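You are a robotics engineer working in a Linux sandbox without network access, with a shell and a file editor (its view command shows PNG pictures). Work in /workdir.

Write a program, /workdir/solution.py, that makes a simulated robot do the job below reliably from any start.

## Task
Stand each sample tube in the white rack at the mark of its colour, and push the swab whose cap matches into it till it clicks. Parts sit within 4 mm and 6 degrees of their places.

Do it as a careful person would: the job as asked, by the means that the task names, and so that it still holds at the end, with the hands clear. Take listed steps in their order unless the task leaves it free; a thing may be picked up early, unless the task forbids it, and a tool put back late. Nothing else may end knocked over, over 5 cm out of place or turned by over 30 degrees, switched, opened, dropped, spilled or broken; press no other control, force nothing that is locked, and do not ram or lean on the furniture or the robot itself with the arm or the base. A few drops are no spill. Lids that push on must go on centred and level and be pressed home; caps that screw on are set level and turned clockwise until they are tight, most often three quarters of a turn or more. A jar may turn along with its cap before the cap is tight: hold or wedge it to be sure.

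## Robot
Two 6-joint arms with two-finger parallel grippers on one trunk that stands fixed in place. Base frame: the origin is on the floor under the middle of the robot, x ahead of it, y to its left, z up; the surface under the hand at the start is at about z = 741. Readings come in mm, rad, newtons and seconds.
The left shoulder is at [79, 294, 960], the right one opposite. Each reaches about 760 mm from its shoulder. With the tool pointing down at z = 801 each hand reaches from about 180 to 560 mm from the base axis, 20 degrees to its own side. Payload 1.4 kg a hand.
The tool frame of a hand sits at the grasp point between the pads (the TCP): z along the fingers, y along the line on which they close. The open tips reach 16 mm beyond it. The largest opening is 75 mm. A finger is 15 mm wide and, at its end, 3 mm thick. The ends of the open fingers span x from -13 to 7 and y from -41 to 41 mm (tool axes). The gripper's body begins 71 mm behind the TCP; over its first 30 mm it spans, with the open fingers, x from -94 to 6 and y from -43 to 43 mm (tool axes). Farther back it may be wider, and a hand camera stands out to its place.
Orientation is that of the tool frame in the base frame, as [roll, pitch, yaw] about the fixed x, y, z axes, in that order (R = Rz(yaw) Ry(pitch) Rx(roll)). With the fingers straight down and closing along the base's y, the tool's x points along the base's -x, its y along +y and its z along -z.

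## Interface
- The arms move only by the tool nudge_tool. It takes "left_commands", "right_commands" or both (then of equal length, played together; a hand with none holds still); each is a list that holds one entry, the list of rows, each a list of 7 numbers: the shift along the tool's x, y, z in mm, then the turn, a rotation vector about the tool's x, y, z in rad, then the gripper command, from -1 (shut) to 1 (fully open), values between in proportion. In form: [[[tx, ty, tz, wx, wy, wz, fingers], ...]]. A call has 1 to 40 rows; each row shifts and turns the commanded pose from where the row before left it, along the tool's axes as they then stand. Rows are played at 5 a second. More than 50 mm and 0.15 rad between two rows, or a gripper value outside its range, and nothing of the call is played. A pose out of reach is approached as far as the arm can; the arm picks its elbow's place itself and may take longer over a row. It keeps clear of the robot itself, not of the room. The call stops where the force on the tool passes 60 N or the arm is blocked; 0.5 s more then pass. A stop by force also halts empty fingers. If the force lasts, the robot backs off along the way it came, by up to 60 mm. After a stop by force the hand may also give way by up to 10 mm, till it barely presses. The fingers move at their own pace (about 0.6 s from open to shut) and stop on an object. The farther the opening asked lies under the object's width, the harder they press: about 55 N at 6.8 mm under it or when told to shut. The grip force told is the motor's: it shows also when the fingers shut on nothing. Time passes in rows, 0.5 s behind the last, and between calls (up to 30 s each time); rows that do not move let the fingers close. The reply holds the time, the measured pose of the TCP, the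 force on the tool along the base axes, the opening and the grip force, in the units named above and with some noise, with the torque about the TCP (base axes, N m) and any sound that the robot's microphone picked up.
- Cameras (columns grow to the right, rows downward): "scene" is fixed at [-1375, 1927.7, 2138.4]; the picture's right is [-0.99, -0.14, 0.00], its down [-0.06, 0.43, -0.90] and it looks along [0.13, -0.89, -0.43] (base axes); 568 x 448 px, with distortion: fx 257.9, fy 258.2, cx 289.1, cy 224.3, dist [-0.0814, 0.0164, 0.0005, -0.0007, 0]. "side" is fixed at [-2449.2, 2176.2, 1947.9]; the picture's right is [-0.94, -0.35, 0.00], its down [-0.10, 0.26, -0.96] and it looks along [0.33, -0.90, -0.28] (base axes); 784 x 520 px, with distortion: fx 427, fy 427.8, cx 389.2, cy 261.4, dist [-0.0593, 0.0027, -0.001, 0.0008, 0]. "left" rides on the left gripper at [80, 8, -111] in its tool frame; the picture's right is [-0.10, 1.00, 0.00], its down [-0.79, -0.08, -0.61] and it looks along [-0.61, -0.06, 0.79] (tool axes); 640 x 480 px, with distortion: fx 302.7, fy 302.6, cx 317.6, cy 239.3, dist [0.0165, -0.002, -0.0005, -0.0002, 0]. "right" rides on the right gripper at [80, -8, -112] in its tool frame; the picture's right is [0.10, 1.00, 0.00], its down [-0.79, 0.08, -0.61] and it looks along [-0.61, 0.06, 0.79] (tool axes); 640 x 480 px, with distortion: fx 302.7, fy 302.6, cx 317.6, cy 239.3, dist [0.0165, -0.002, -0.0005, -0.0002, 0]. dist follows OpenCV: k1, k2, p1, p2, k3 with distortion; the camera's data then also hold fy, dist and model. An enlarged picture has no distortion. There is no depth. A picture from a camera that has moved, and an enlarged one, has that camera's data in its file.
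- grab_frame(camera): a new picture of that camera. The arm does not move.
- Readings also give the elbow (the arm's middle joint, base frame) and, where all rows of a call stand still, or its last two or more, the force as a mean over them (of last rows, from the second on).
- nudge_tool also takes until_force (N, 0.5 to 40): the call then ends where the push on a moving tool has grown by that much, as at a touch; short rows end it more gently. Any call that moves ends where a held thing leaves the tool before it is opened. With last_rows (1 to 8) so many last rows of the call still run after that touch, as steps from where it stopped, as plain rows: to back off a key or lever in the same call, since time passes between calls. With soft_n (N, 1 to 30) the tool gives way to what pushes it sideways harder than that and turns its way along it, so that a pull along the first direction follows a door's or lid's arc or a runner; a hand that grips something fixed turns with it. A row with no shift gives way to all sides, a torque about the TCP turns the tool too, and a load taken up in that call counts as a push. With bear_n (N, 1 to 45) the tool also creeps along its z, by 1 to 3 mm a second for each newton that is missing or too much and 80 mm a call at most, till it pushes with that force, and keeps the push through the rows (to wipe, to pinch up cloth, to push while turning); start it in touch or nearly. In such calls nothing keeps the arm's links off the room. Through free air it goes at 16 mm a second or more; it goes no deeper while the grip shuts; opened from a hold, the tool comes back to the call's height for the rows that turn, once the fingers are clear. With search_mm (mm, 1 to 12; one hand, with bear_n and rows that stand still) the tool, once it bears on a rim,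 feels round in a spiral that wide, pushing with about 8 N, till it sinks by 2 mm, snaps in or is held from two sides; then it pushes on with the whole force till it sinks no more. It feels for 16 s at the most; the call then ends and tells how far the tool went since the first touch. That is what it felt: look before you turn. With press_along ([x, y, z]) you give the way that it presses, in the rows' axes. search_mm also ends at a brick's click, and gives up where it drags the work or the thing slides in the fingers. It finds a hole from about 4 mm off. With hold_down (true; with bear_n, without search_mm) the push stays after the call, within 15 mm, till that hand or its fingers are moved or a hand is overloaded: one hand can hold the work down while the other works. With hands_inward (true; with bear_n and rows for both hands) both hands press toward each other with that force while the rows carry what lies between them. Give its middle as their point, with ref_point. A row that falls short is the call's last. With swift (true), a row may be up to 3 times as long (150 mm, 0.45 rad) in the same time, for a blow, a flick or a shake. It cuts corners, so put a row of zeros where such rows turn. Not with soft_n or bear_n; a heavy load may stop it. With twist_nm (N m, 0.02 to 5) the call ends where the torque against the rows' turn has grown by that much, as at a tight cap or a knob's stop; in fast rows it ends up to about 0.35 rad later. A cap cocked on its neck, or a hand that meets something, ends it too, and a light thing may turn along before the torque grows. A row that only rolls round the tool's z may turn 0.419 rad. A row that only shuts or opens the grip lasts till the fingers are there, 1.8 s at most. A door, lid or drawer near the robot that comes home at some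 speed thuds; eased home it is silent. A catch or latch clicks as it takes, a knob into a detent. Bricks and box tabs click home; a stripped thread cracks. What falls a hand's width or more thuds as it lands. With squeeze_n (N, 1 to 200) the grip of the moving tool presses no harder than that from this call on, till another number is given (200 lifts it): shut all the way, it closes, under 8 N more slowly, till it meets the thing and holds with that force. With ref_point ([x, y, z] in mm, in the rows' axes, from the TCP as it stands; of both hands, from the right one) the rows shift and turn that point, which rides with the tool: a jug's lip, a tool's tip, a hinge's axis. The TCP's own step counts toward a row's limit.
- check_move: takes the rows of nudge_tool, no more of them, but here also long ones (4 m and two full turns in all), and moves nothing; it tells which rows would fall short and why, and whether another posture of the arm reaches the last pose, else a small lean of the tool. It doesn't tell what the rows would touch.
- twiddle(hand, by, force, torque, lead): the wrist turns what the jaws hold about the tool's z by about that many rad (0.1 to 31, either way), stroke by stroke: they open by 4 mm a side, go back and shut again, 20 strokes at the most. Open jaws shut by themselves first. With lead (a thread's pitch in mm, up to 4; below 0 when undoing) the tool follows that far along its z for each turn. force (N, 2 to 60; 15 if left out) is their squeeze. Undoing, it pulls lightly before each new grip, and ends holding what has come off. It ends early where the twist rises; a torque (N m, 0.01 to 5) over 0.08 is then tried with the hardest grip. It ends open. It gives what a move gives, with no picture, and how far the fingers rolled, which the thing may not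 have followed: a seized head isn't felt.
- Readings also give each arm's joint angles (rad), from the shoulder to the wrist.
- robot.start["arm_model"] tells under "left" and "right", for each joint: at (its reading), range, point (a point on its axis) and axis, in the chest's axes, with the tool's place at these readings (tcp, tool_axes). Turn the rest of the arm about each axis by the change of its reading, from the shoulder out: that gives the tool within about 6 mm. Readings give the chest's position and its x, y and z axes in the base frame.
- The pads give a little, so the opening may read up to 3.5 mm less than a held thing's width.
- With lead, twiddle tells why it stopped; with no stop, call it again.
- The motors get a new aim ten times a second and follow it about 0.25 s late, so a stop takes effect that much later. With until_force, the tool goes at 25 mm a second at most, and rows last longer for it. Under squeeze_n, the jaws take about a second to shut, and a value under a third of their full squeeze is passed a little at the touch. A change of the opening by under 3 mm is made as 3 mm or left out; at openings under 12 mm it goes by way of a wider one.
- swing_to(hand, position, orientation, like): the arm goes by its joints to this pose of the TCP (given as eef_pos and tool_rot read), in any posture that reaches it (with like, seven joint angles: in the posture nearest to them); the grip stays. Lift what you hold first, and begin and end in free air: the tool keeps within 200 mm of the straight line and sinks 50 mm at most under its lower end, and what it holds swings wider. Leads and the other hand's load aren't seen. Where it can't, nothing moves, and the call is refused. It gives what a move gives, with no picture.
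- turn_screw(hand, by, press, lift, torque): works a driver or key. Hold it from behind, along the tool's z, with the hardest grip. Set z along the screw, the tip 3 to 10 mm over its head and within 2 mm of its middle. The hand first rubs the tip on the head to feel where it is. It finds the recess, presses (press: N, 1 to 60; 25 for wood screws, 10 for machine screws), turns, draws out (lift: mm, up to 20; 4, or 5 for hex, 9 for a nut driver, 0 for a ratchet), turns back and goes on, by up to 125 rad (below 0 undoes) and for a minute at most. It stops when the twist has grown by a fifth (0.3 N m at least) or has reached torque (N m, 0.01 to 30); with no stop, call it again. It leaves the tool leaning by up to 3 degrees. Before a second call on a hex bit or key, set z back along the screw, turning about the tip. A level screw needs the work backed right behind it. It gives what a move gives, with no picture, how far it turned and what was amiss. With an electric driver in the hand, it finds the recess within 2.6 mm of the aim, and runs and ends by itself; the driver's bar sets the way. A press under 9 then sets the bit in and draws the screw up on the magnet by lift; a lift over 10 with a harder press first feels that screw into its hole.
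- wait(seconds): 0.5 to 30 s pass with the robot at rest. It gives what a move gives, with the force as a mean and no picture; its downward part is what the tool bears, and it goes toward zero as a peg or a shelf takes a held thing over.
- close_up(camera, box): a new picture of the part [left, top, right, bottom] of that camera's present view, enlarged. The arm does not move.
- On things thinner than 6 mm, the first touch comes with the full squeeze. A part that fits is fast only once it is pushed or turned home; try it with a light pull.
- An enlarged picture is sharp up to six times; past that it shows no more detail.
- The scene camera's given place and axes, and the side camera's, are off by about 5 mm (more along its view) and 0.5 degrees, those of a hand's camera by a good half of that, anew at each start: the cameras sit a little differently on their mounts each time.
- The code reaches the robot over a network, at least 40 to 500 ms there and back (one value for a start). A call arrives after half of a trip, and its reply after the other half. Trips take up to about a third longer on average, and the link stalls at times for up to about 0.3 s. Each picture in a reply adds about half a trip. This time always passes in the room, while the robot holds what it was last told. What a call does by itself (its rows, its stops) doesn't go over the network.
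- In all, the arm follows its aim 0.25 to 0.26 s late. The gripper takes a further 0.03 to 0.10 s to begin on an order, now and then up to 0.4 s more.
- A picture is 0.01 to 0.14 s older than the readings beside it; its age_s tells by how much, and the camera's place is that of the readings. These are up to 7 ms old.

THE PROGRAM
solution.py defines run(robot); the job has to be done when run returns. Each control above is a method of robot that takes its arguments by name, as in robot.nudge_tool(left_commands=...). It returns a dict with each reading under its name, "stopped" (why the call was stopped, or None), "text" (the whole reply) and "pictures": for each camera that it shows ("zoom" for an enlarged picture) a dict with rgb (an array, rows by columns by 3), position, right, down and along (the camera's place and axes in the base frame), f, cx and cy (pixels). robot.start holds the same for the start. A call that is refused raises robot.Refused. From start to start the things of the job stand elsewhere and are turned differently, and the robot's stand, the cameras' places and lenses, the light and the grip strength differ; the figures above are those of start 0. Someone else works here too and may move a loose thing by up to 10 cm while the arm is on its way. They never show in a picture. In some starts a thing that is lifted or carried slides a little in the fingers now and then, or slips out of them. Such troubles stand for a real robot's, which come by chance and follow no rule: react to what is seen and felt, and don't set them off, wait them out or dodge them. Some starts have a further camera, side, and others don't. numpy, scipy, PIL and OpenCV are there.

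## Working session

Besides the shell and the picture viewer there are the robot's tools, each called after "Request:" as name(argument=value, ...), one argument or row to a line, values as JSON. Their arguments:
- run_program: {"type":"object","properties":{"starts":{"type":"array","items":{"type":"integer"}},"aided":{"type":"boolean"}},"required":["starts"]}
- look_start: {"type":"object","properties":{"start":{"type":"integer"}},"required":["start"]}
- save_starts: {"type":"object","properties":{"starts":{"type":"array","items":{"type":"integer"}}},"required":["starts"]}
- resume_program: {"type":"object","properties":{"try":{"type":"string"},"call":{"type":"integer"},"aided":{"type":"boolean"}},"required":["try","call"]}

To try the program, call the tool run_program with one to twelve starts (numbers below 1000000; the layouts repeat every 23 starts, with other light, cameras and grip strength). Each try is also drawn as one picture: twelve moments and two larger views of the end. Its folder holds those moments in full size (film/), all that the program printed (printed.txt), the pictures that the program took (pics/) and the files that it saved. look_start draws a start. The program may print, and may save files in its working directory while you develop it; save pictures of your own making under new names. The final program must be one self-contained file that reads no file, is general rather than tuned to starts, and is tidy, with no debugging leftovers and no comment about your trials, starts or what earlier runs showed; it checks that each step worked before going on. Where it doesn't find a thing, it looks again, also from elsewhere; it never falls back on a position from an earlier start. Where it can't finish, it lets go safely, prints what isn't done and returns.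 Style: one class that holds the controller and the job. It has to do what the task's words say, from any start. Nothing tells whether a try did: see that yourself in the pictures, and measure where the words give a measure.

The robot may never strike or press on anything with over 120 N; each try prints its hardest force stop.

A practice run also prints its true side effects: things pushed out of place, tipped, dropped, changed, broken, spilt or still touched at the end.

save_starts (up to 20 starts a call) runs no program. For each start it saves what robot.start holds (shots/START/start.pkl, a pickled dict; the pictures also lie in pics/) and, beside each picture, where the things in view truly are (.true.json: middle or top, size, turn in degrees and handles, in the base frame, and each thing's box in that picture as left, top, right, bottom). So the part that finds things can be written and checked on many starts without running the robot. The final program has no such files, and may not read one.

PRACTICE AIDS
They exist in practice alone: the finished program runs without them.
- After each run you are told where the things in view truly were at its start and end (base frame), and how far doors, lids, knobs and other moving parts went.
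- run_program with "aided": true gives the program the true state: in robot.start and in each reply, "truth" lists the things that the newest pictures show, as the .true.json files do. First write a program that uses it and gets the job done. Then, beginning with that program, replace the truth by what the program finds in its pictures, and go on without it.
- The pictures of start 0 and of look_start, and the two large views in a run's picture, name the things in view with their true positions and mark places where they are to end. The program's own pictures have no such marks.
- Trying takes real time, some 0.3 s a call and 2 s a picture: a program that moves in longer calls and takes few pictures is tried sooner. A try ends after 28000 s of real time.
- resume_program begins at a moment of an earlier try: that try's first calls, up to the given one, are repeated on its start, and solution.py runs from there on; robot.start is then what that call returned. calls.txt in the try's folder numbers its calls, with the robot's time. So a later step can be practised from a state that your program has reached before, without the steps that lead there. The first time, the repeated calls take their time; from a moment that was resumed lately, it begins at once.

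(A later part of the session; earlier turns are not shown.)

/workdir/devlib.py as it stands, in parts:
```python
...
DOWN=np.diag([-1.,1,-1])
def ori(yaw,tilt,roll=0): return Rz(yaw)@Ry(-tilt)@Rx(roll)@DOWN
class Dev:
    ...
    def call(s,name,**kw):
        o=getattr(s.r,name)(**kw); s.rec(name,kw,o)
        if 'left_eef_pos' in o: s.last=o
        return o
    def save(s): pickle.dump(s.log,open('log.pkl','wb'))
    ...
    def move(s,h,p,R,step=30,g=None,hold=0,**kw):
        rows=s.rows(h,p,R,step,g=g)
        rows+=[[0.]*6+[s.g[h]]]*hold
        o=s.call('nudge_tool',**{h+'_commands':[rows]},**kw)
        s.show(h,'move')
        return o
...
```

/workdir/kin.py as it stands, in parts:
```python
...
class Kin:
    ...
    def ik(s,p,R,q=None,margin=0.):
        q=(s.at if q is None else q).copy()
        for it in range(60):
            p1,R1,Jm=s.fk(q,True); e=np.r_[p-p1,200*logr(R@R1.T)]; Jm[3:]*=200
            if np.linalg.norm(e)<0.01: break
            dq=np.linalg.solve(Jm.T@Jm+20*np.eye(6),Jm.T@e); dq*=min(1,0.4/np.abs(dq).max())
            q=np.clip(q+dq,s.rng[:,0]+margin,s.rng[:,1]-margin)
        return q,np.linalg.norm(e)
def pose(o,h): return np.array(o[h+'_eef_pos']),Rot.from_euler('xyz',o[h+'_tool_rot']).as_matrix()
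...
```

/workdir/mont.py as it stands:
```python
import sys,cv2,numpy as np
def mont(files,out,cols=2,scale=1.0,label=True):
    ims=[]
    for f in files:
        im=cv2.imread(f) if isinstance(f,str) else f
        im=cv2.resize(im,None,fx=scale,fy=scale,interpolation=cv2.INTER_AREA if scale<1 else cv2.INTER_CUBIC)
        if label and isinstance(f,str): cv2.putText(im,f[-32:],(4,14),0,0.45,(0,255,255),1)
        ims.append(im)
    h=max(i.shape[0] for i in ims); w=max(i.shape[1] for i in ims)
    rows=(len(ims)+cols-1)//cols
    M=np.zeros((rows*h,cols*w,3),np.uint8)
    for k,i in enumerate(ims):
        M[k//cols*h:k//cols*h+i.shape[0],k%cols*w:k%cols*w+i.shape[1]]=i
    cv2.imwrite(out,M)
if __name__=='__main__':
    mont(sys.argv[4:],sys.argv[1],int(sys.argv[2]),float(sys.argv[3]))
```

```bash
cd /workdir; cut -c1-170 runs/003_start0/printed.txt | head -48
```

```text
move left t 1.7 err [-6.5  1.1  0.7] [-0.11  1.82  0.8 ] dq [-0.13  0.02 -0.5   2.17 -0.63  0.99] F [0.1, -0.3, 3.1]  
wait left t 2.9 err [-1.8 -0.4  0.5] [-0.41  0.47  0.17] dq [-0.01 -0.1  -0.1   0.45 -0.4   0.36] F [1.0, -0.6, 1.2]  
wait left t 4.1 err [-1.8 -0.4  0.5] [-0.41  0.47  0.17] dq [-0.01 -0.1  -0.1   0.45 -0.4   0.36] F [0.8, 0.2, 0.7]  
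wait left t 5.8 err [-1.8 -0.4  0.5] [-0.41  0.47  0.17] dq [-0.01 -0.1  -0.1   0.45 -0.4   0.36] F [2.0, -0.9, 1.6]  
wait left t 8.5 err [-1.8 -0.4  0.5] [-0.41  0.47  0.17] dq [-0.01 -0.1  -0.1   0.45 -0.4   0.36] F [2.5, 0.3, 1.5]  
wait left t 13.2 err [-1.8 -0.4  0.5] [-0.41  0.47  0.17] dq [-0.01 -0.1  -0.1   0.45 -0.4   0.36] F [0.4, -1.5, 1.2]  
wait left t 21.9 err [-1.8 -0.4  0.5] [-0.41  0.47  0.17] dq [-0.01 -0.1  -0.1   0.45 -0.4   0.36] F [1.1, 0.0, 0.8]  
move left t 23.4 err [ 9.4 -3.8 -0.3] [-0.66 -2.44  0.2 ] dq [ 0.12 -0.2  -0.04 -2.26  0.53  0.3 ] F [-5.3, 1.9, -1.5]  
wait left t 24.6 err [ 1.1 -0.4  1.4] [ 0.26 -0.4   0.2 ] dq [ 0.12 -0.08 -0.33  0.03  0.42  0.3 ] F [-7.6, 3.2, -1.8]  
wait left t 25.8 err [ 1.1 -0.4  1.4] [ 0.26 -0.4   0.2 ] dq [ 0.12 -0.08 -0.33  0.03  0.42  0.3 ] F [-6.8, 3.2, -2.3]  
wait left t 27.4 err [ 1.1 -0.4  1.4] [ 0.26 -0.4   0.2 ] dq [ 0.12 -0.08 -0.33  0.03  0.42  0.3 ] F [-6.9, 4.4, -0.8]  
wait left t 30.1 err [ 1.1 -0.4  1.4] [ 0.26 -0.4   0.2 ] dq [ 0.12 -0.08 -0.33  0.03  0.42  0.3 ] F [-6.4, 3.8, -1.8]  
wait left t 34.8 err [ 1.1 -0.4  1.4] [ 0.26 -0.4   0.2 ] dq [ 0.12 -0.08 -0.33  0.03  0.42  0.3 ] F [-6.5, 3.5, -2.3]  
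wait left t 43.5 err [ 1.1 -0.4  1.4] [ 0.26 -0.4   0.2 ] dq [ 0.12 -0.08 -0.33  0.03  0.42  0.3 ] F [-6.6, 1.8, -2.4]  
move left t 44.9 err [-9.7  3.4 -2.2] [ 0.74  2.6  -0.04] dq [-0.06  0.19 -0.16  2.63 -0.49  0.09] F [3.2, -2.3, 0.2]  
wait left t 46.0 err [-2.1  0.1 -1. ] [-0.09  0.65 -0.02] dq [-0.    0.14  0.02  0.46 -0.32  0.09] F [5.2, -2.0, 0.7]  
wait left t 48.7 err [-2.1  0.1 -1. ] [-0.09  0.65 -0.02] dq [-0.    0.14  0.02  0.46 -0.32  0.09] F [4.9, -2.1, 0.6]  
move left t 50.0 err [-3.3  0.  -0.9] [-0.09  0.65 -0.02] dq [ 0.1  -0.16  0.32  0.34 -0.29  0.18] F [-1.3, 0.6, -2.1]  
move left t 51.3 err [-2.6 -0.1  0.4] [-0.15  0.3   0.11] dq [ 0.02 -0.4   0.34  0.22 -0.25  0.27] F [-4.0, 2.4, -1.1]  
move left t 52.6 err [-1.9  0.   1.1] [-0.28  0.11  0.2 ] dq [-0.   -0.47  0.36  0.1  -0.22  0.36] F [-4.8, 3.5, -0.6]  
move left t 53.9 err [-2.9  0.   0.2] [-0.26  0.16  0.26] dq [-0.02 -0.59  0.73 -0.03 -0.19  0.33] F [-5.0, 2.5, -0.7]  
move left t 55.3 err [-0.8 -1.6  1.1] [-0.43 -0.15  0.24] dq [ 0.07 -0.37  0.24 -0.27 -0.16  0.42] F [-1.5, -0.2, 0.8]  
move left t 56.6 err [-1.3 -1.5  1. ] [-0.43 -0.15  0.36] dq [ 0.16 -0.45  0.44 -0.4  -0.13  0.5 ] F [-5.1, 2.3, -1.5]  
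move left t 57.9 err [ 0.2 -1.3  1.2] [-0.43 -0.15  0.36] dq [ 0.01 -0.15  0.01 -0.27 -0.16  0.42] F [0.8, -0.5, 1.5]  
move left t 59.2 err [-0.8 -1.  -0.9] [-0.19  0.2   0.34] dq [-0.02  0.04  0.1  -0.03 -0.19  0.33] F [3.9, -2.5, 1.0]  
move left t 60.5 err [-1.4 -0.8 -1.8] [-0.15  0.48  0.21] dq [-0.    0.11  0.07  0.09 -0.22  0.24] F [4.4, -2.7, 0.1]  
move left t 61.8 err [-1.1 -1.2 -1.8] [-0.15  0.48  0.09] dq [ 0.13  0.35 -0.06  0.22 -0.25  0.27] F [4.5, -2.9, -0.1]  
move left t 63.1 err [-2.  -0.1 -1.7] [-0.09  0.65 -0.02] dq [ 0.04  0.24  0.03  0.34 -0.29  0.18] F [5.3, -3.5, 1.0]  
move left t 64.4 err [-1.6  0.4 -2. ] [-0.09  0.65 -0.02] dq [-0.06  0.19 -0.1   0.34 -0.32  0.09] F [5.5, -2.7, 0.7]  
move left t 65.7 err [-1.8 -0.2 -1.6] [-0.09  0.64  0.09] dq [ 0.02  0.17  0.04  0.41 -0.25  0.27] F [5.5, -2.5, 1.0]  
move left t 67.0 err [-2.3 -0.5 -1.4] [-0.09  0.64  0.21] dq [ 0.1   0.2   0.01  0.42 -0.19  0.34] F [5.6, -3.4, 1.0]  
move left t 68.3 err [-2.7 -1.  -1.3] [-0.09  0.64  0.26] dq [ 0.19  0.17 -0.03  0.48 -0.12  0.53] F [5.0, -3.3, 0.7]  
move left t 69.6 err [-2.4 -0.2 -1.3] [0.03 0.66 0.42] dq [ 0.1   0.08  0.    0.43 -0.05  0.54] F [5.0, -3.3, 0.5]  
move left t 70.9 err [-2.5 -0.7 -1.3] [0.03 0.66 0.42] dq [ 0.12  0.11 -0.02  0.5  -0.1   0.61] F [4.6, -2.3, 0.1]  
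move left t 72.3 err [-2.5 -0.4 -1.2] [0.13 0.63 0.45] dq [ 0.09  0.08  0.01  0.44 -0.03  0.63] F [0.9, -1.9, -0.9]  
move left t 73.6 err [-2.9  0.4 -1.4] [0.11 0.57 0.4 ] dq [ 0.12  0.05  0.2   0.38 -0.1   0.44] F [0.1, -0.7, -1.2]  
move left t 74.9 err [-2.6  0.6 -1.4] [0.1  0.52 0.28] dq [-0.02 -0.09  0.4   0.15 -0.05  0.25] F [1.2, -0.2, 0.7]  
move left t 76.2 err [-2.2  1.2 -0.9] [0.06 0.41 0.11] dq [-0.1  -0.23  0.49  0.08 -0.12  0.07] F [-3.6, 2.4, -1.8]  
move left t 77.5 err [-1.9  0.7  0.2] [-0.14  0.18 -0.1 ] dq [-0.07 -0.37  0.41  0.02 -0.19 -0.06] F [-2.1, 1.2, -0.7]  
move left t 78.8 err [-2.   0.6  0.4] [-0.18  0.07 -0.27] dq [-0.09 -0.46  0.5  -0.05 -0.25 -0.24] F [-4.6, 3.2, -2.1]  
move left t 80.1 err [-1.8  0.2  0.8] [-0.22 -0.04 -0.33] dq [-0.   -0.49  0.53 -0.12 -0.32 -0.31] F [-4.1, 2.1, -1.9]  
move left t 81.4 err [-0.1 -0.1  0.7] [-0.3  -0.25 -0.39] dq [-0.06 -0.32  0.51 -0.44 -0.32 -0.31] F [-4.9, 2.3, -1.0]  
move left t 82.7 err [ 1.2 -0.9  0.8] [-0.48 -0.43 -0.43] dq [-0.06 -0.38  0.38 -0.71 -0.32 -0.31] F [-3.2, 2.0, 0.0]  
move left t 84.0 err [ 0.9 -1.   0. ] [-0.41 -0.4  -0.41] dq [-0.   -0.33  0.42 -0.8  -0.32 -0.31] F [-3.9, 2.6, -0.8]  
move left t 85.3 err [ 0.5 -1.  -0.2] [-0.32 -0.31 -0.39] dq [-0.   -0.28  0.53 -0.72 -0.32 -0.31] F [-3.5, 2.4, -1.7]  
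move left t 86.6 err [ 1.2 -1.1  0.6] [-0.36 -0.41 -0.39] dq [-0.   -0.23  0.29 -0.53 -0.32 -0.31] F [-4.5, 2.6, -1.5]  
move left t 87.9 err [ 0.7 -1.1 -0.2] [-0.32 -0.31 -0.33] dq [-0.   -0.19  0.34 -0.69 -0.32 -0.31] F [-2.9, 2.5, -1.6]  
move left t 89.2 err [ 0.2 -0.6  0.6] [-0.3  -0.25 -0.33] dq [-0.06 -0.24  0.29 -0.36 -0.32 -0.31] F [2.3, -0.9, 0.9]  
```

```bash
cd /workdir; cat >> devlib.py <<'E'
    def campose(s,h):
        pic=s.r.start['pictures'][h]; p,R=pose(s.r.start,h)
        return R.T@(pic['position']-p), R.T@np.array([pic['right'],pic['down'],pic['along']]).T
    def lookpose(s,h,X,R,D,v=120):
        t,C=s.campose(h); ray=np.array([0,(v-240)/303,1]); ray/=np.linalg.norm(ray)
        return np.array(X)-R@(t+C@ray*D)
    def look(s,h,X,yaw,tilt,D,zoom=None,roll=0,zmin=875):
        R=ori(yaw,tilt,roll); p=s.lookpose(h,X,R,D)
        if p[2]<zmin: print('low',p); return
        q,e=s.K[h].ik(p,R,s.qc[h],0.03)
        if e>1: print('unreach',p,yaw,tilt,e); return
        s.move(h,p,R,hold=5); s.call('grab_frame',camera=h)
        for b in zoom or []: s.call('close_up',camera=h,box=b)
E
cat > e3.py <<'E'
def run(robot):
    d=Dev(robot)
    try:
        RK=[465,70,780]; TB=[396,308,810]; SW=[404,-184,810]
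        Z=[[160,0,480,240]]; Z4=[[240,60,400,180]]
        h='left'
        for yaw,tilt,D in [(0,0,260),(0,20,300),(0,35,330),(-30,0,300),(-30,25,300),(-60,10,270),(-80,25,320),(30,10,260),(30,25,330),(-20,10,360)]:
            d.look(h,RK,yaw,tilt,D,Z+(Z4 if tilt in(0,35) else []))
        for yaw,tilt,D in [(0,0,260),(0,20,300),(30,0,260),(50,25,260),(50,40,290),(-40,10,270),(-70,10,260),(0,10,350)]:
            d.look(h,TB,yaw,tilt,D,Z+(Z4 if tilt>=25 else []))
        d.move(h,[330,330,950],DOWN)
        h='right'
        for yaw,tilt,D in [(0,0,260),(0,20,300),(-30,0,260),(-70,25,260),(-80,45,300),(40,10,270),(70,10,260),(85,45,290),(0,10,350)]:
            d.look(h,SW,yaw,tilt,D,Z+(Z4 if tilt>=25 else []))
        for yaw,tilt,D in [(40,10,260),(20,20,300),(60,35,330),(80,20,300),(0,25,300),(45,25,360)]:
            d.look(h,RK,yaw,tilt,D,Z)
    finally: d.save()
E
cat kin.py devlib.py e3.py > solution.py
```

```text
(no output)
```

Request:
run_program(
  starts=[0],
)

```text
start 0: the program ran to its end; ended at 113 s after 93 calls; force stops 0; side effects: none; picture: runs/004_start0/film.png
truly, at the start (base frame, mm): red banded tube middle [429.0, 282.0, 791.0], turned -128.0 degrees; yellow banded tube middle [329.0, 359.0, 791.0], turned -128.0 degrees; green banded tube middle [463.0, 256.0, 791.0], turned -128.0 degrees; blue banded tube middle [362.0, 334.0, 791.0], turned -128.0 degrees; purple banded tube middle [396.0, 308.0, 791.0], turned -128.0 degrees; red capped swab middle [362.0, -188.0, 800.0], turned -84.0 degrees; yellow capped swab middle [488.0, -176.0, 800.0], turned -84.0 degrees; green capped swab middle [404.0, -184.0, 800.0], turned -84.0 degrees; blue capped swab middle [320.0, -192.0, 800.0], turned -84.0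 degrees; purple capped swab middle [446.0, -180.0, 800.0], turned -84.0 degrees; grey tube block middle [396.0, 308.0, 756.0], turned -128.0 degrees; sample swab leaflet middle [645.0, 119.0, 874.0], turned -85.0 degrees; swab stand middle [404.0, -184.0, 783.0], turned -84.0 degrees; teal swab middle [497.0, 455.0, 756.0], turned -5.0 degrees; teal swab middle [499.0, 480.0, 756.0], turned -5.0 degrees; oil stained swab middle [501.0, 506.0, 756.0], turned -5.0 degrees
truly, at the end (base frame, mm): red banded tube middle [429.0, 282.0, 791.0], turned -128.0 degrees; yellow banded tube middle [329.0, 359.0, 791.0], turned -128.0 degrees; green banded tube middle [463.0, 256.0, 791.0], turned -128.0 degrees; blue banded tube middle [362.0, 334.0, 791.0], turned -128.0 degrees; purple banded tube middle [396.0, 308.0, 791.0], turned -128.0 degrees; yellow capped swab middle [488.0, -176.0, 800.0], turned -84.0 degrees; purple capped swab middle [446.0, -180.0, 800.0], turned -84.0 degrees; grey tube block middle [396.0, 308.0, 756.0], turned -128.0 degrees; swab stand middle [404.0, -184.0, 783.0], turned -84.0 degrees; teal swab middle [497.0, 455.0, 756.0], turned -5.0 degrees; label card middle [363.0, 558.0, 771.0], turned -95.0 degrees; teal swab middle [499.0, 480.0, 756.0], turned -5.0 degrees; label block middle [378.0, 557.0, 756.0], turned -95.0 degrees; oil stained swab middle [501.0, 506.0, 756.0], turned -5.0 degrees; sample swab leaflet middle [645.0, 119.0, 874.0], turned -85.0 degrees; teal swab middle [503.0, 531.0, 756.0], turned -5.0 degrees
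.18  0.3  -0.33] F [-4.9, -1.5, -2.3]  
move left t 42.5 err [-2.58 -0.72 -1.26] [-0.4   0.79 -0.48] dq [-0.07  0.12  0.    0.45 -0.58 -0.41] F [3.6, -1.7, 1.6]  
move left t 45.7 err [-0.06 -2.4  -0.32] [-0.56 -0.03 -0.49] dq [ 0.19 -0.22  0.27 -0.53 -0.47 -0.38] F [2.2, 0.1, 0.2]  
move left t 51.1 err [0.67 0.9  1.09] [ 0.41 -0.45  0.71] dq [-0.01 -0.25  0.09 -0.38  0.4   0.65] F [-5.5, -0.6, -1.2]  
move left t 54.5 err [0.81 1.16 0.67] [ 0.41 -0.37  0.49] dq [-0.05 -0.16  0.1  -0.41  0.51  0.53] F [-4.0, -0.3, -0.5]  
move left t 59.0 err [ 0.87 -0.61 -1.05] [-0.37 -0.37 -0.56] dq [-0.09 -0.19  0.52 -0.63 -0.43 -0.58] F [0.7, -0.8, -1.4]  
move left t 61.0 err [-4.7 -2.   2.2] [-0.49  0.28  0.61] dq [-0.06 -0.81  0.54  0.64 -0.5   0.52] F [-0.1, -0.9, 1.2]  
move right t 64.5 err [0.39 0.64 0.24] [ 0.38 -0.11  0.49] dq [-0.09 -0.13  0.02 -0.15 -0.28 -0.55] F [-6.2, -1.5, -2.5]  
move right t 67.4 err [-2.33  0.06 -0.59] [-0.09  0.92  0.81] dq [ 0.01  0.22 -0.18  0.75 -0.55 -0.61] F [3.8, 0.7, 1.7]  
move right t 71.0 err [-0.06 -1.52 -0.16] [-0.45 -0.6   0.69] dq [ 0.06 -0.52  0.59 -0.56  0.53 -0.66] F [-5.8, -1.2, -1.7]  
move right t 74.7 err [-0.59  1.3   0.14] [0.57 0.18 0.54] dq [-0.1  -0.27  0.26 -0.35 -0.57 -0.71] F [-3.6, -4.1, -1.7]  
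unreach [381.05 -58.79 933.02] -80 45 196.32148348089953
move right t 80.8 err [ 0.63 -0.07  0.17] [-0.12 -0.35 -0.66] dq [ 0.01 -0.17  0.11 -0.24  0.26  0.63] F [-4.0, -0.9, -2.2]  
move right t 84.1 err [ 1.07 -0.69  0.35] [-0.03 -0.33 -0.52] dq [-0.16 -0.13  0.01 -0.25  0.09  0.43] F [-1.6, 0.2, -0.4]  
move right t 87.6 err [-0.15 -2.25 -0.88] [-0.75  0.22 -0.37] dq [ 0.01 -0.16  0.18 -0.46  0.69  0.77] F [-4.0, 2.9, -1.6]  
move right t 93.1 err [ 0.62  1.16 -0.4 ] [ 0.37 -0.08  0.56] dq [ 0.04 -0.09  0.22 -0.47 -0.4  -0.48] F [-4.4, -1.1, -1.9]  
unreach [452.44  59.8  917.85] 40 10 26.431511925387483
move right t 97.2 err [-0.54  0.89  1.21] [ 0.93  0.52 -0.33] dq [-0.22 -0.21  0.06 -0.1  -0.92  0.41] F [-5.0, -6.2, -2.6]  
move right t 100.9 err [-1.42 -1.5  -1.82] [-0.38  0.69 -0.73] dq [-0.01  0.18 -0.18  0.65  0.33  0.59] F [5.0, 2.6, 1.0]  
move right t 104.1 err [0.66 1.46 1.81] [ 0.91 -0.08 -0.64] dq [-0.07 -0.71  0.87 -1.06 -0.51  0.63] F [-7.3, -5.4, -3.5]  
move right t 108.9 err [0.64 2.46 1.36] [0.81 0.08 0.87] dq [-0.07 -0.24  0.17 -0.74 -0.82 -0.79] F [1.6, 0.6, 1.8]  
move right t 112.6 err [ 0.96 -0.75 -2.  ] [-0.16  0.28 -0.75] dq [-0.19  0.34 -0.11  0.11  0.17  0.55] F [4.0, 4.2, 2.4]
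```

```bash
cd /workdir; ls runs/004_start0/pics/*.png | xargs -n1 basename | tr '\n' ' '; python3 mont.py tmp/m1.png 6 0.5 $(ls runs/004_start0/pics/*{left,right}.png | grep -v 000_ )
```

```text
000_left.png 000_right.png 000_scene.png 000_side.png 002_left.png 003_zoom.png 006_left.png 007_zoom.png 008_zoom.png 010_left.png 011_zoom.png 014_left.png 015_zoom.png 017_left.png 018_zoom.png 021_left.png 022_zoom.png 024_left.png 025_zoom.png 028_left.png 029_zoom.png 031_left.png 032_zoom.png 035_left.png 036_zoom.png 038_left.png 039_zoom.png 042_left.png 043_zoom.png 044_zoom.png 046_left.png 047_zoom.png 048_zoom.png 051_left.png 052_zoom.png 054_left.png 055_zoom.png 058_left.png 059_zoom.png 063_right.png 064_zoom.png 066_right.png 067_zoom.png 070_right.png 071_zoom.png 073_right.png 074_zoom.png 075_zoom.png 078_right.png 079_zoom.png 081_right.png 082_zoom.png 085_right.png 086_zoom.png 087_zoom.png 090_right.png 091_zoom.png 093_right.png 094_zoom.png 097_right.png 098_zoom.png 100_right.png 101_zoom.png 104_right.png 105_zoom.png 107_right.png 108_zoom.png 
```

View /workdir/tmp/m1.png

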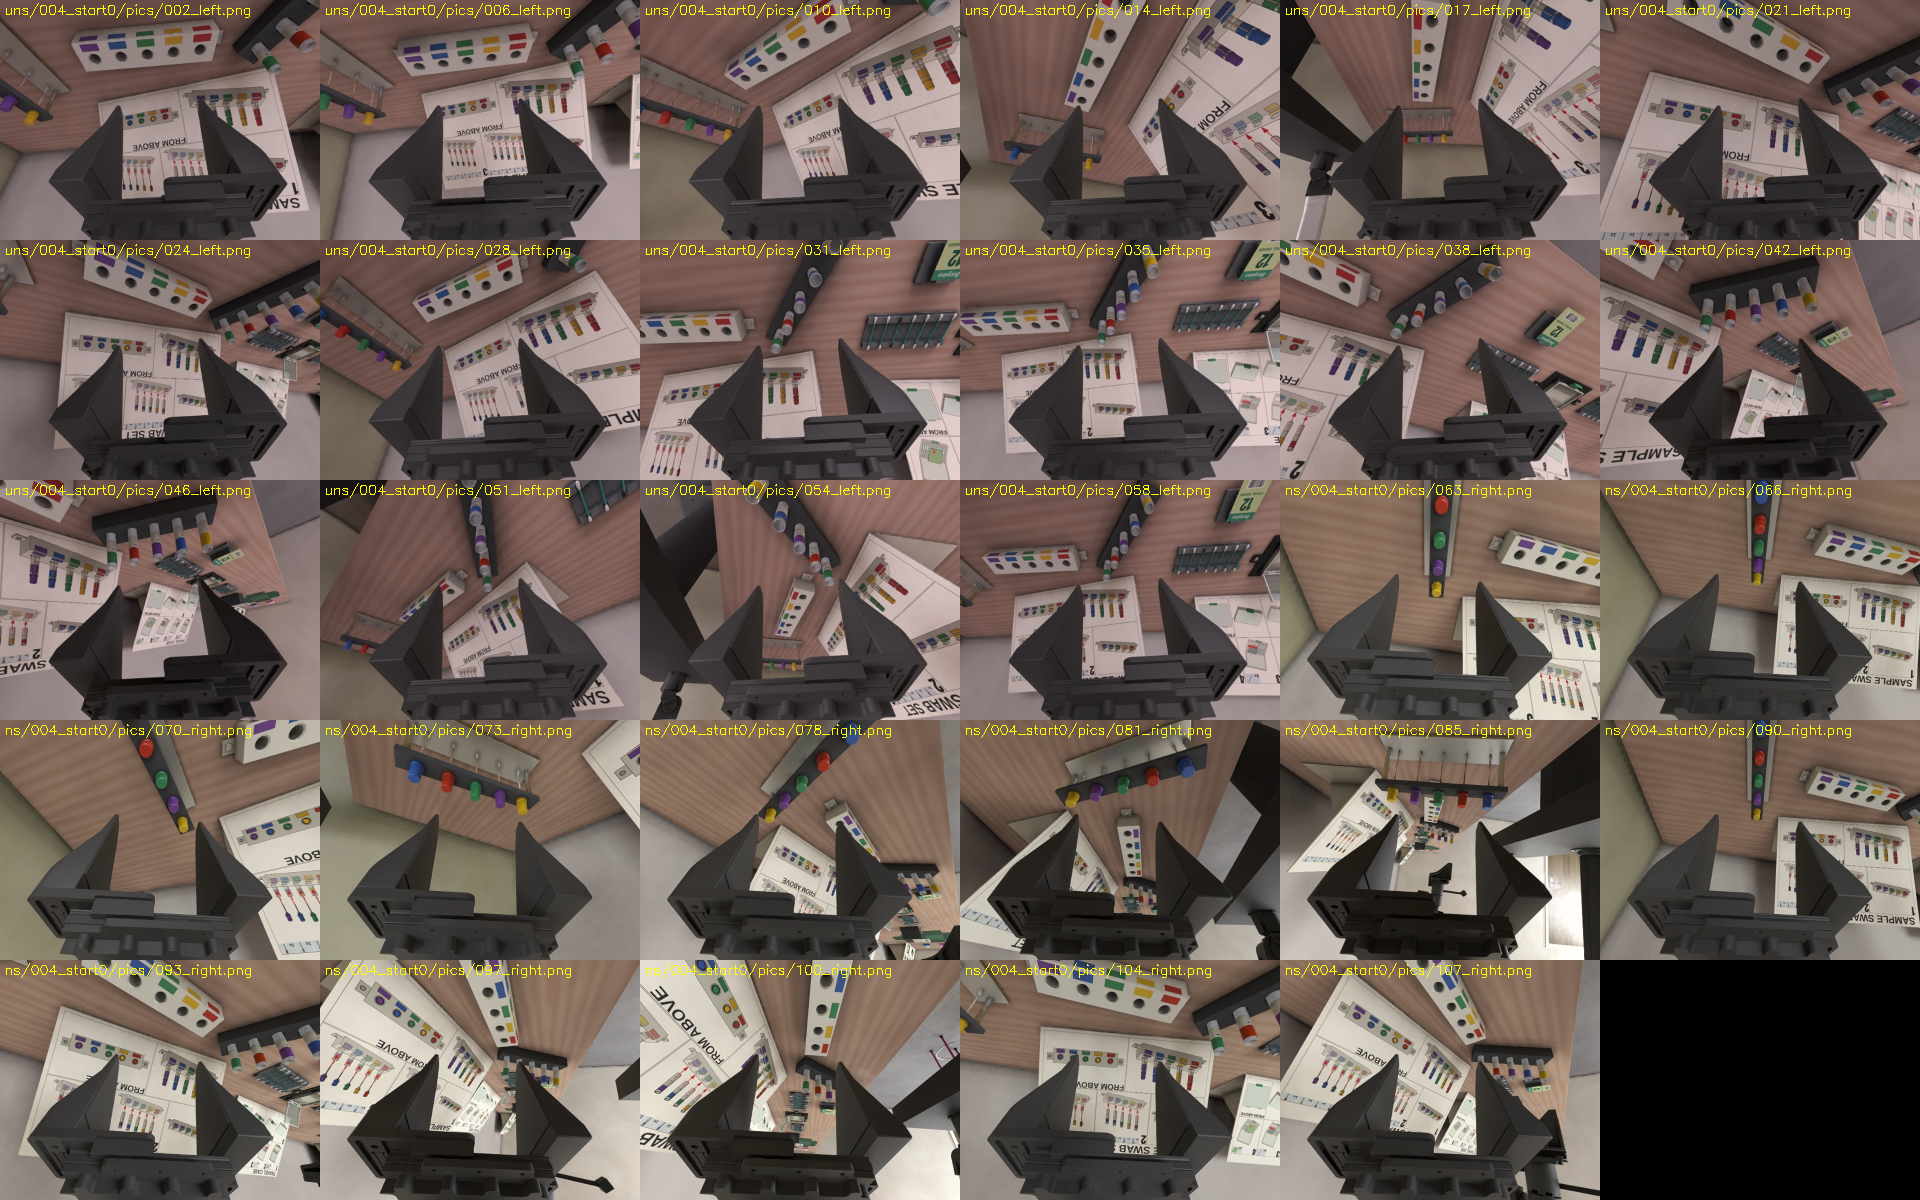

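```bash
cd /workdir; P=runs/004_start0/pics; python3 mont.py tmp/m1.png 3 1 $P/007_zoom.png $P/008_zoom.png $P/043_zoom.png $P/044_zoom.png $P/047_zoom.png $P/048_zoom.png $P/075_zoom.png $P/086_zoom.png $P/087_zoom.png
```

```text
(no output)
```

View /workdir/tmp/m1.png

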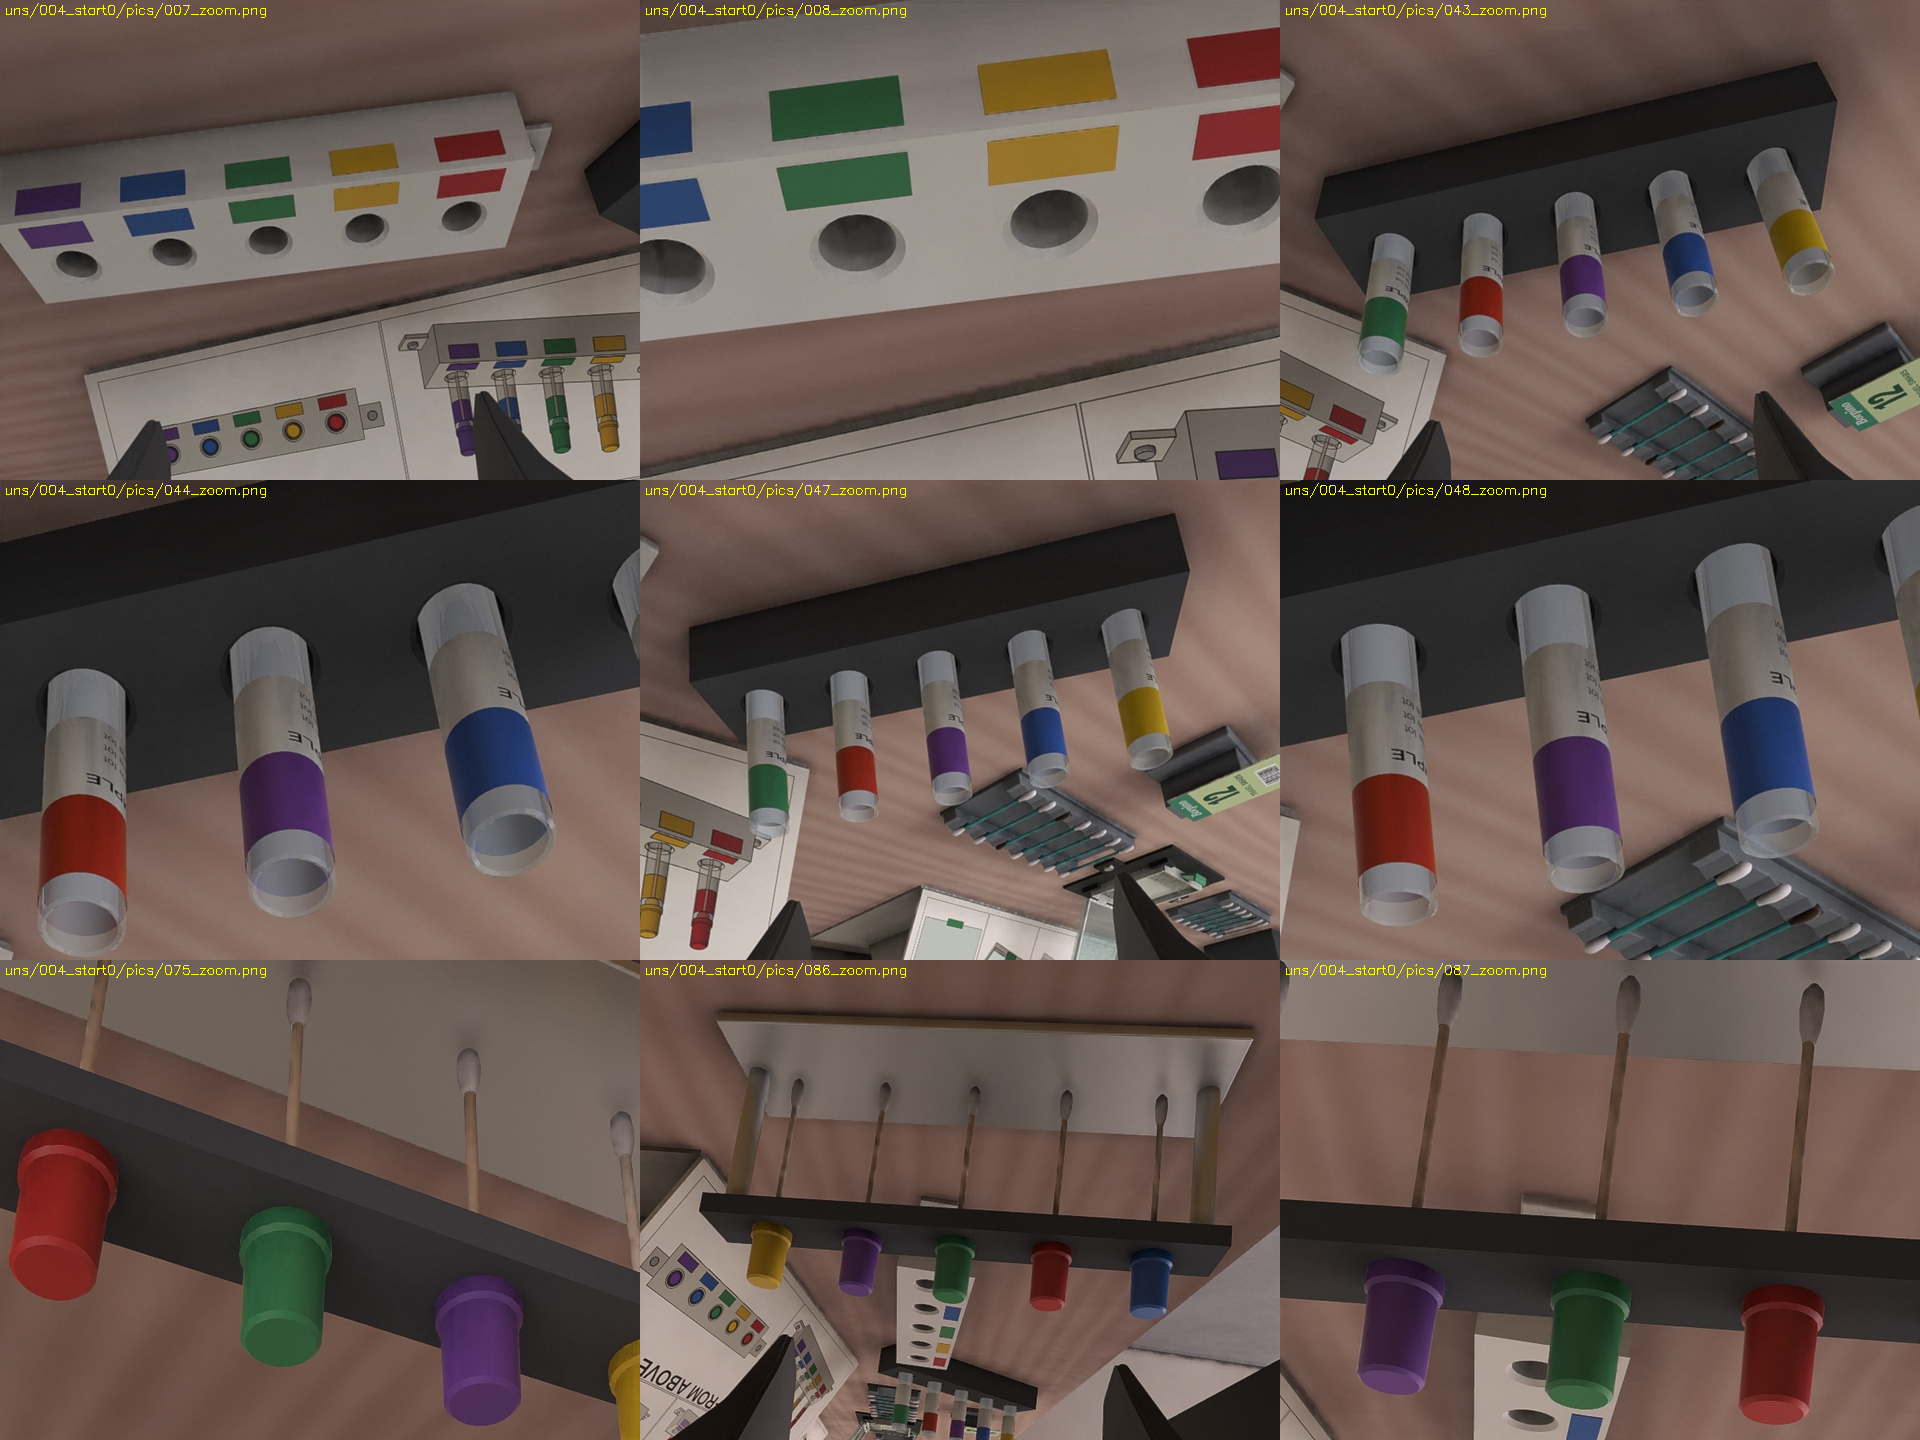

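```bash
cd /workdir; cat > vis.py <<'E'
from kin import *
import cv2, pickle
class View:
    def __init__(s,pic):
        rgb=pic['rgb']
        if rgb.ndim<3: rgb=cv2.imdecode(rgb,1)[:,:,::-1]
        s.rgb=np.ascontiguousarray(rgb); s.img=s.rgb.astype(np.float32)
        s.f=np.array([pic['f'],pic.get('fy',pic['f'])]); s.c=np.array([pic['cx'],pic['cy']]); s.k=np.array(pic.get('dist',np.zeros(5)),float)
        s.p=np.array(pic['position'],float); s.R=Rot.from_matrix(np.array([pic['right'],pic['down'],pic['along']]).T).as_matrix()
        s.size=np.array(s.rgb.shape[1::-1])
    def pix(s,Y):
        x=Y[...,:2]/np.maximum(Y[...,2:],1e-3); r2=np.minimum((x*x).sum(-1,keepdims=True),3); k=s.k
        xy=x[...,:1]*x[...,1:]
        x=x*(1+k[0]*r2+k[1]*r2*r2)+np.concatenate([2*k[2]*xy+k[3]*(r2+2*x[...,:1]**2),k[2]*(r2+2*x[...,1:]**2)+2*k[3]*xy],-1)
        return x*s.f+s.c
    def proj(s,X,p=None,R=None):
        return s.pix((np.asarray(X,float)-(s.p if p is None else p))@(s.R if R is None else R))
    def ray(s,uv):
        uv=np.asarray(uv,float); x=(uv-s.c)/s.f
        for i in range(4):
            Y=np.concatenate([x,np.ones_like(x[...,:1])],-1); x=x+(uv-s.pix(Y))/s.f
        Y=np.concatenate([x,np.ones_like(x[...,:1])],-1)
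        return Y/np.linalg.norm(Y,axis=-1,keepdims=True)
    def onplane(s,uv,z):
        d=s.ray(uv)@s.R.T
        return s.p+d*((z-s.p[2])/d[...,2:])
def load(run):
    L=pickle.load(open(f'runs/{run}/log.pkl','rb')); out=[]; last=None
    for i,(n,kw,o) in enumerate(L):
        if 'left_eef_pos' in o: last=o
        for c,pic in o['pictures'].items():
            if c in('scene','side'): continue
            v=View(pic); v.hand=kw.get('camera',c); v.zoom=c=='zoom'; v.call=i; v.o=last; out.append(v)
    return L,out
E
cat > t1.py <<'E'
from vis import *
from mont import mont
L,V=load('004_start0')
tubes=np.array([[329,359],[362,334],[396,308],[429,282],[463,256.]]); swabs=np.array([[320,-192],[362,-188],[404,-184],[446,-180],[488,-176.]])
ims=[]
for v in V:
    if v.zoom: continue
    im=v.rgb[:,:,::-1].copy()
    for X in [[*t,836] for t in tubes]+[[*t,851] for t in swabs]:
        u=v.proj(X)
        if np.abs(u).max()<2000: cv2.circle(im,tuple(np.round(u).astype(int).tolist()),4,(255,255,0),1)
    ims.append(im[:300])
mont(ims[::2],'tmp/m1.png',3,1)
v=V[2]; print(v.call, v.onplane(np.array([[180,112],[400,92.]]),781))
E
python3 t1.py
```

```text
2 [[438.43 -48.96 781.  ]
 [442.68 142.26 781.  ]]
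```

View /workdir/tmp/m1.png

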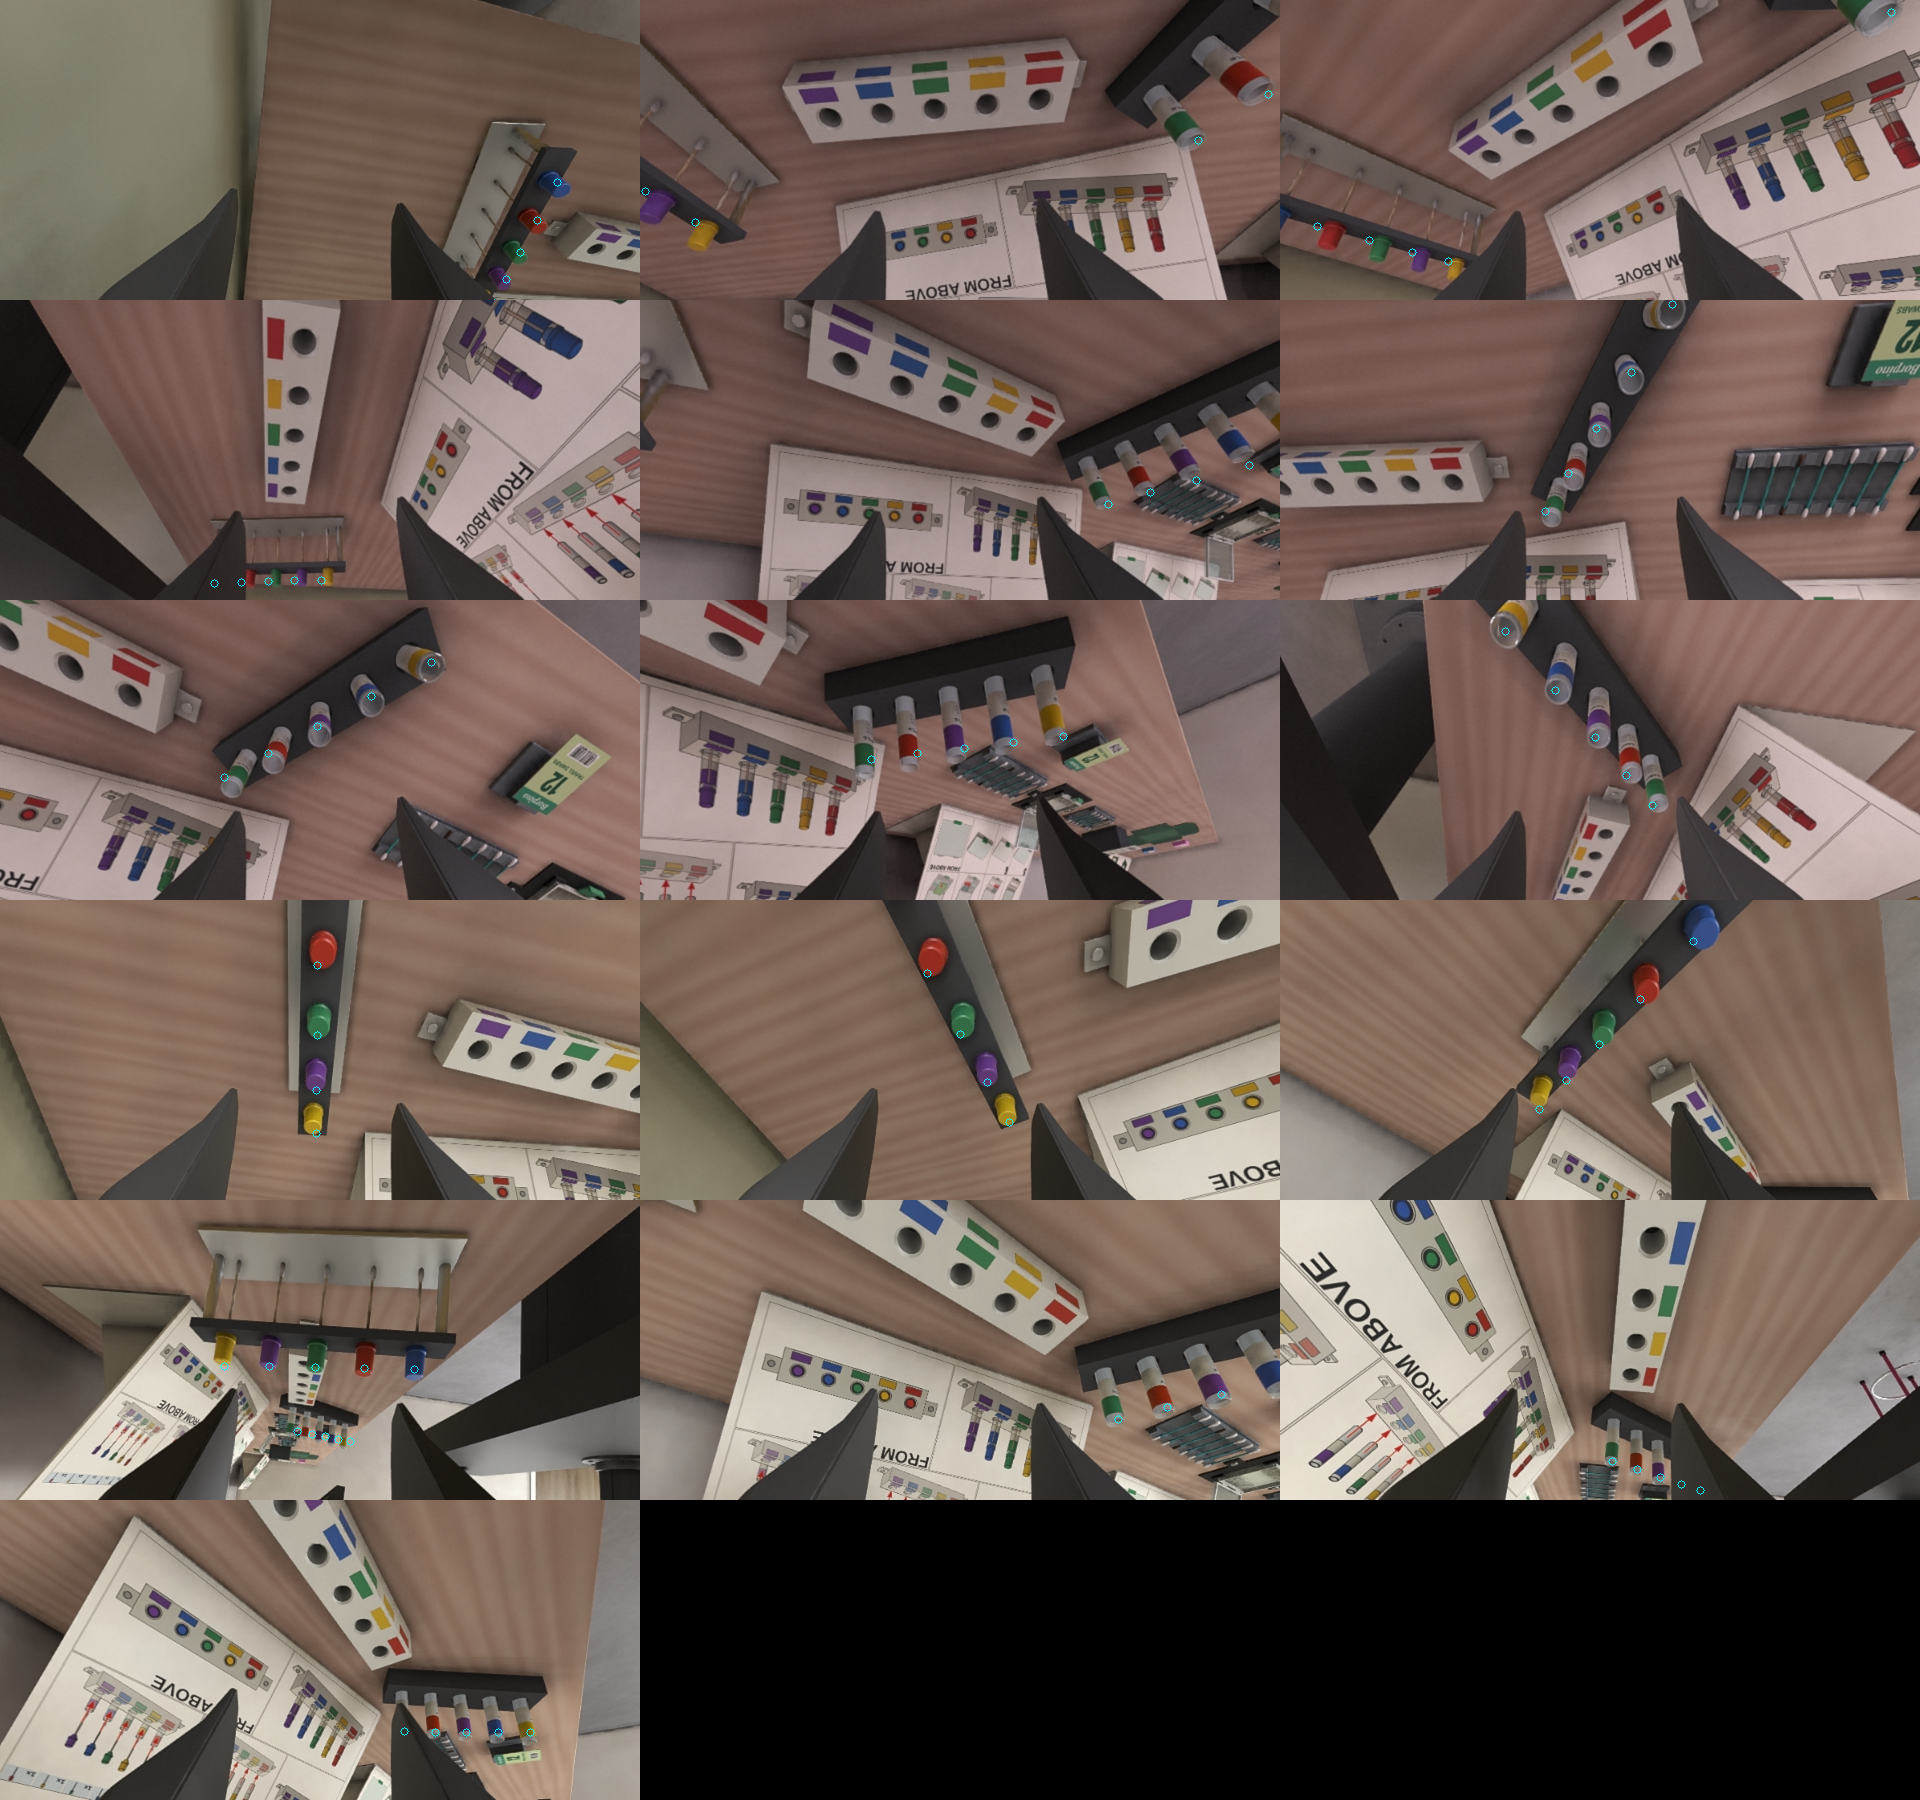

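```bash
cd /workdir; cat > t2.py <<'E'
from vis import *
L,V=load('004_start0')
Z=[v for v in V if v.zoom]
v=Z[2]; print(v.call,v.f,v.c,v.p)
# 008_zoom hand-picked points
pts={'gm_top':[(137,168),(267,152),(272,194),(147,211)],'ym_top':[(347,141),(478,125),(473,168),(350,185)],'hole_g':[(216,242),(178,245),(255,240)],'hole_y':[(409,219)],'back':[(0,341),(639,264)],'front':[(100,160),(500,112)]}
for z in (781,791):
  print(z)
  for k,p in pts.items(): print(k,v.onplane(np.array(p,float),z)[:,:2].ravel())
E
python3 t2.py
```

```text
7 [1212.6 1212.6] [310.3 715.4] [208.1  80.9 988. ]
781
gm_top [427.08  33.76 427.03  63.58 440.19  63.08 440.87  32.97]
ym_top [426.66  81.72 426.65 111.01 439.55 110.33 440.29  81.55]
hole_g [454.22  47.34 453.71  37.9  455.13  56.97]
hole_y [454.07  95.19]
back [483.2  -17.45 481.14 155.2 ]
front [423.39  26.15 423.68 115.72]
791
gm_top [416.5   36.03 416.45  64.41 428.98  63.94 429.63  35.29]
ym_top [416.1   81.68 416.09 109.55 428.37 108.91 429.08  81.52]
hole_g [442.33  48.96 441.84  39.98 443.2   58.13]
hole_y [442.19  94.5 ]
back [469.91 -12.7  467.95 151.61]
front [412.99  28.8  413.27 114.04]
```

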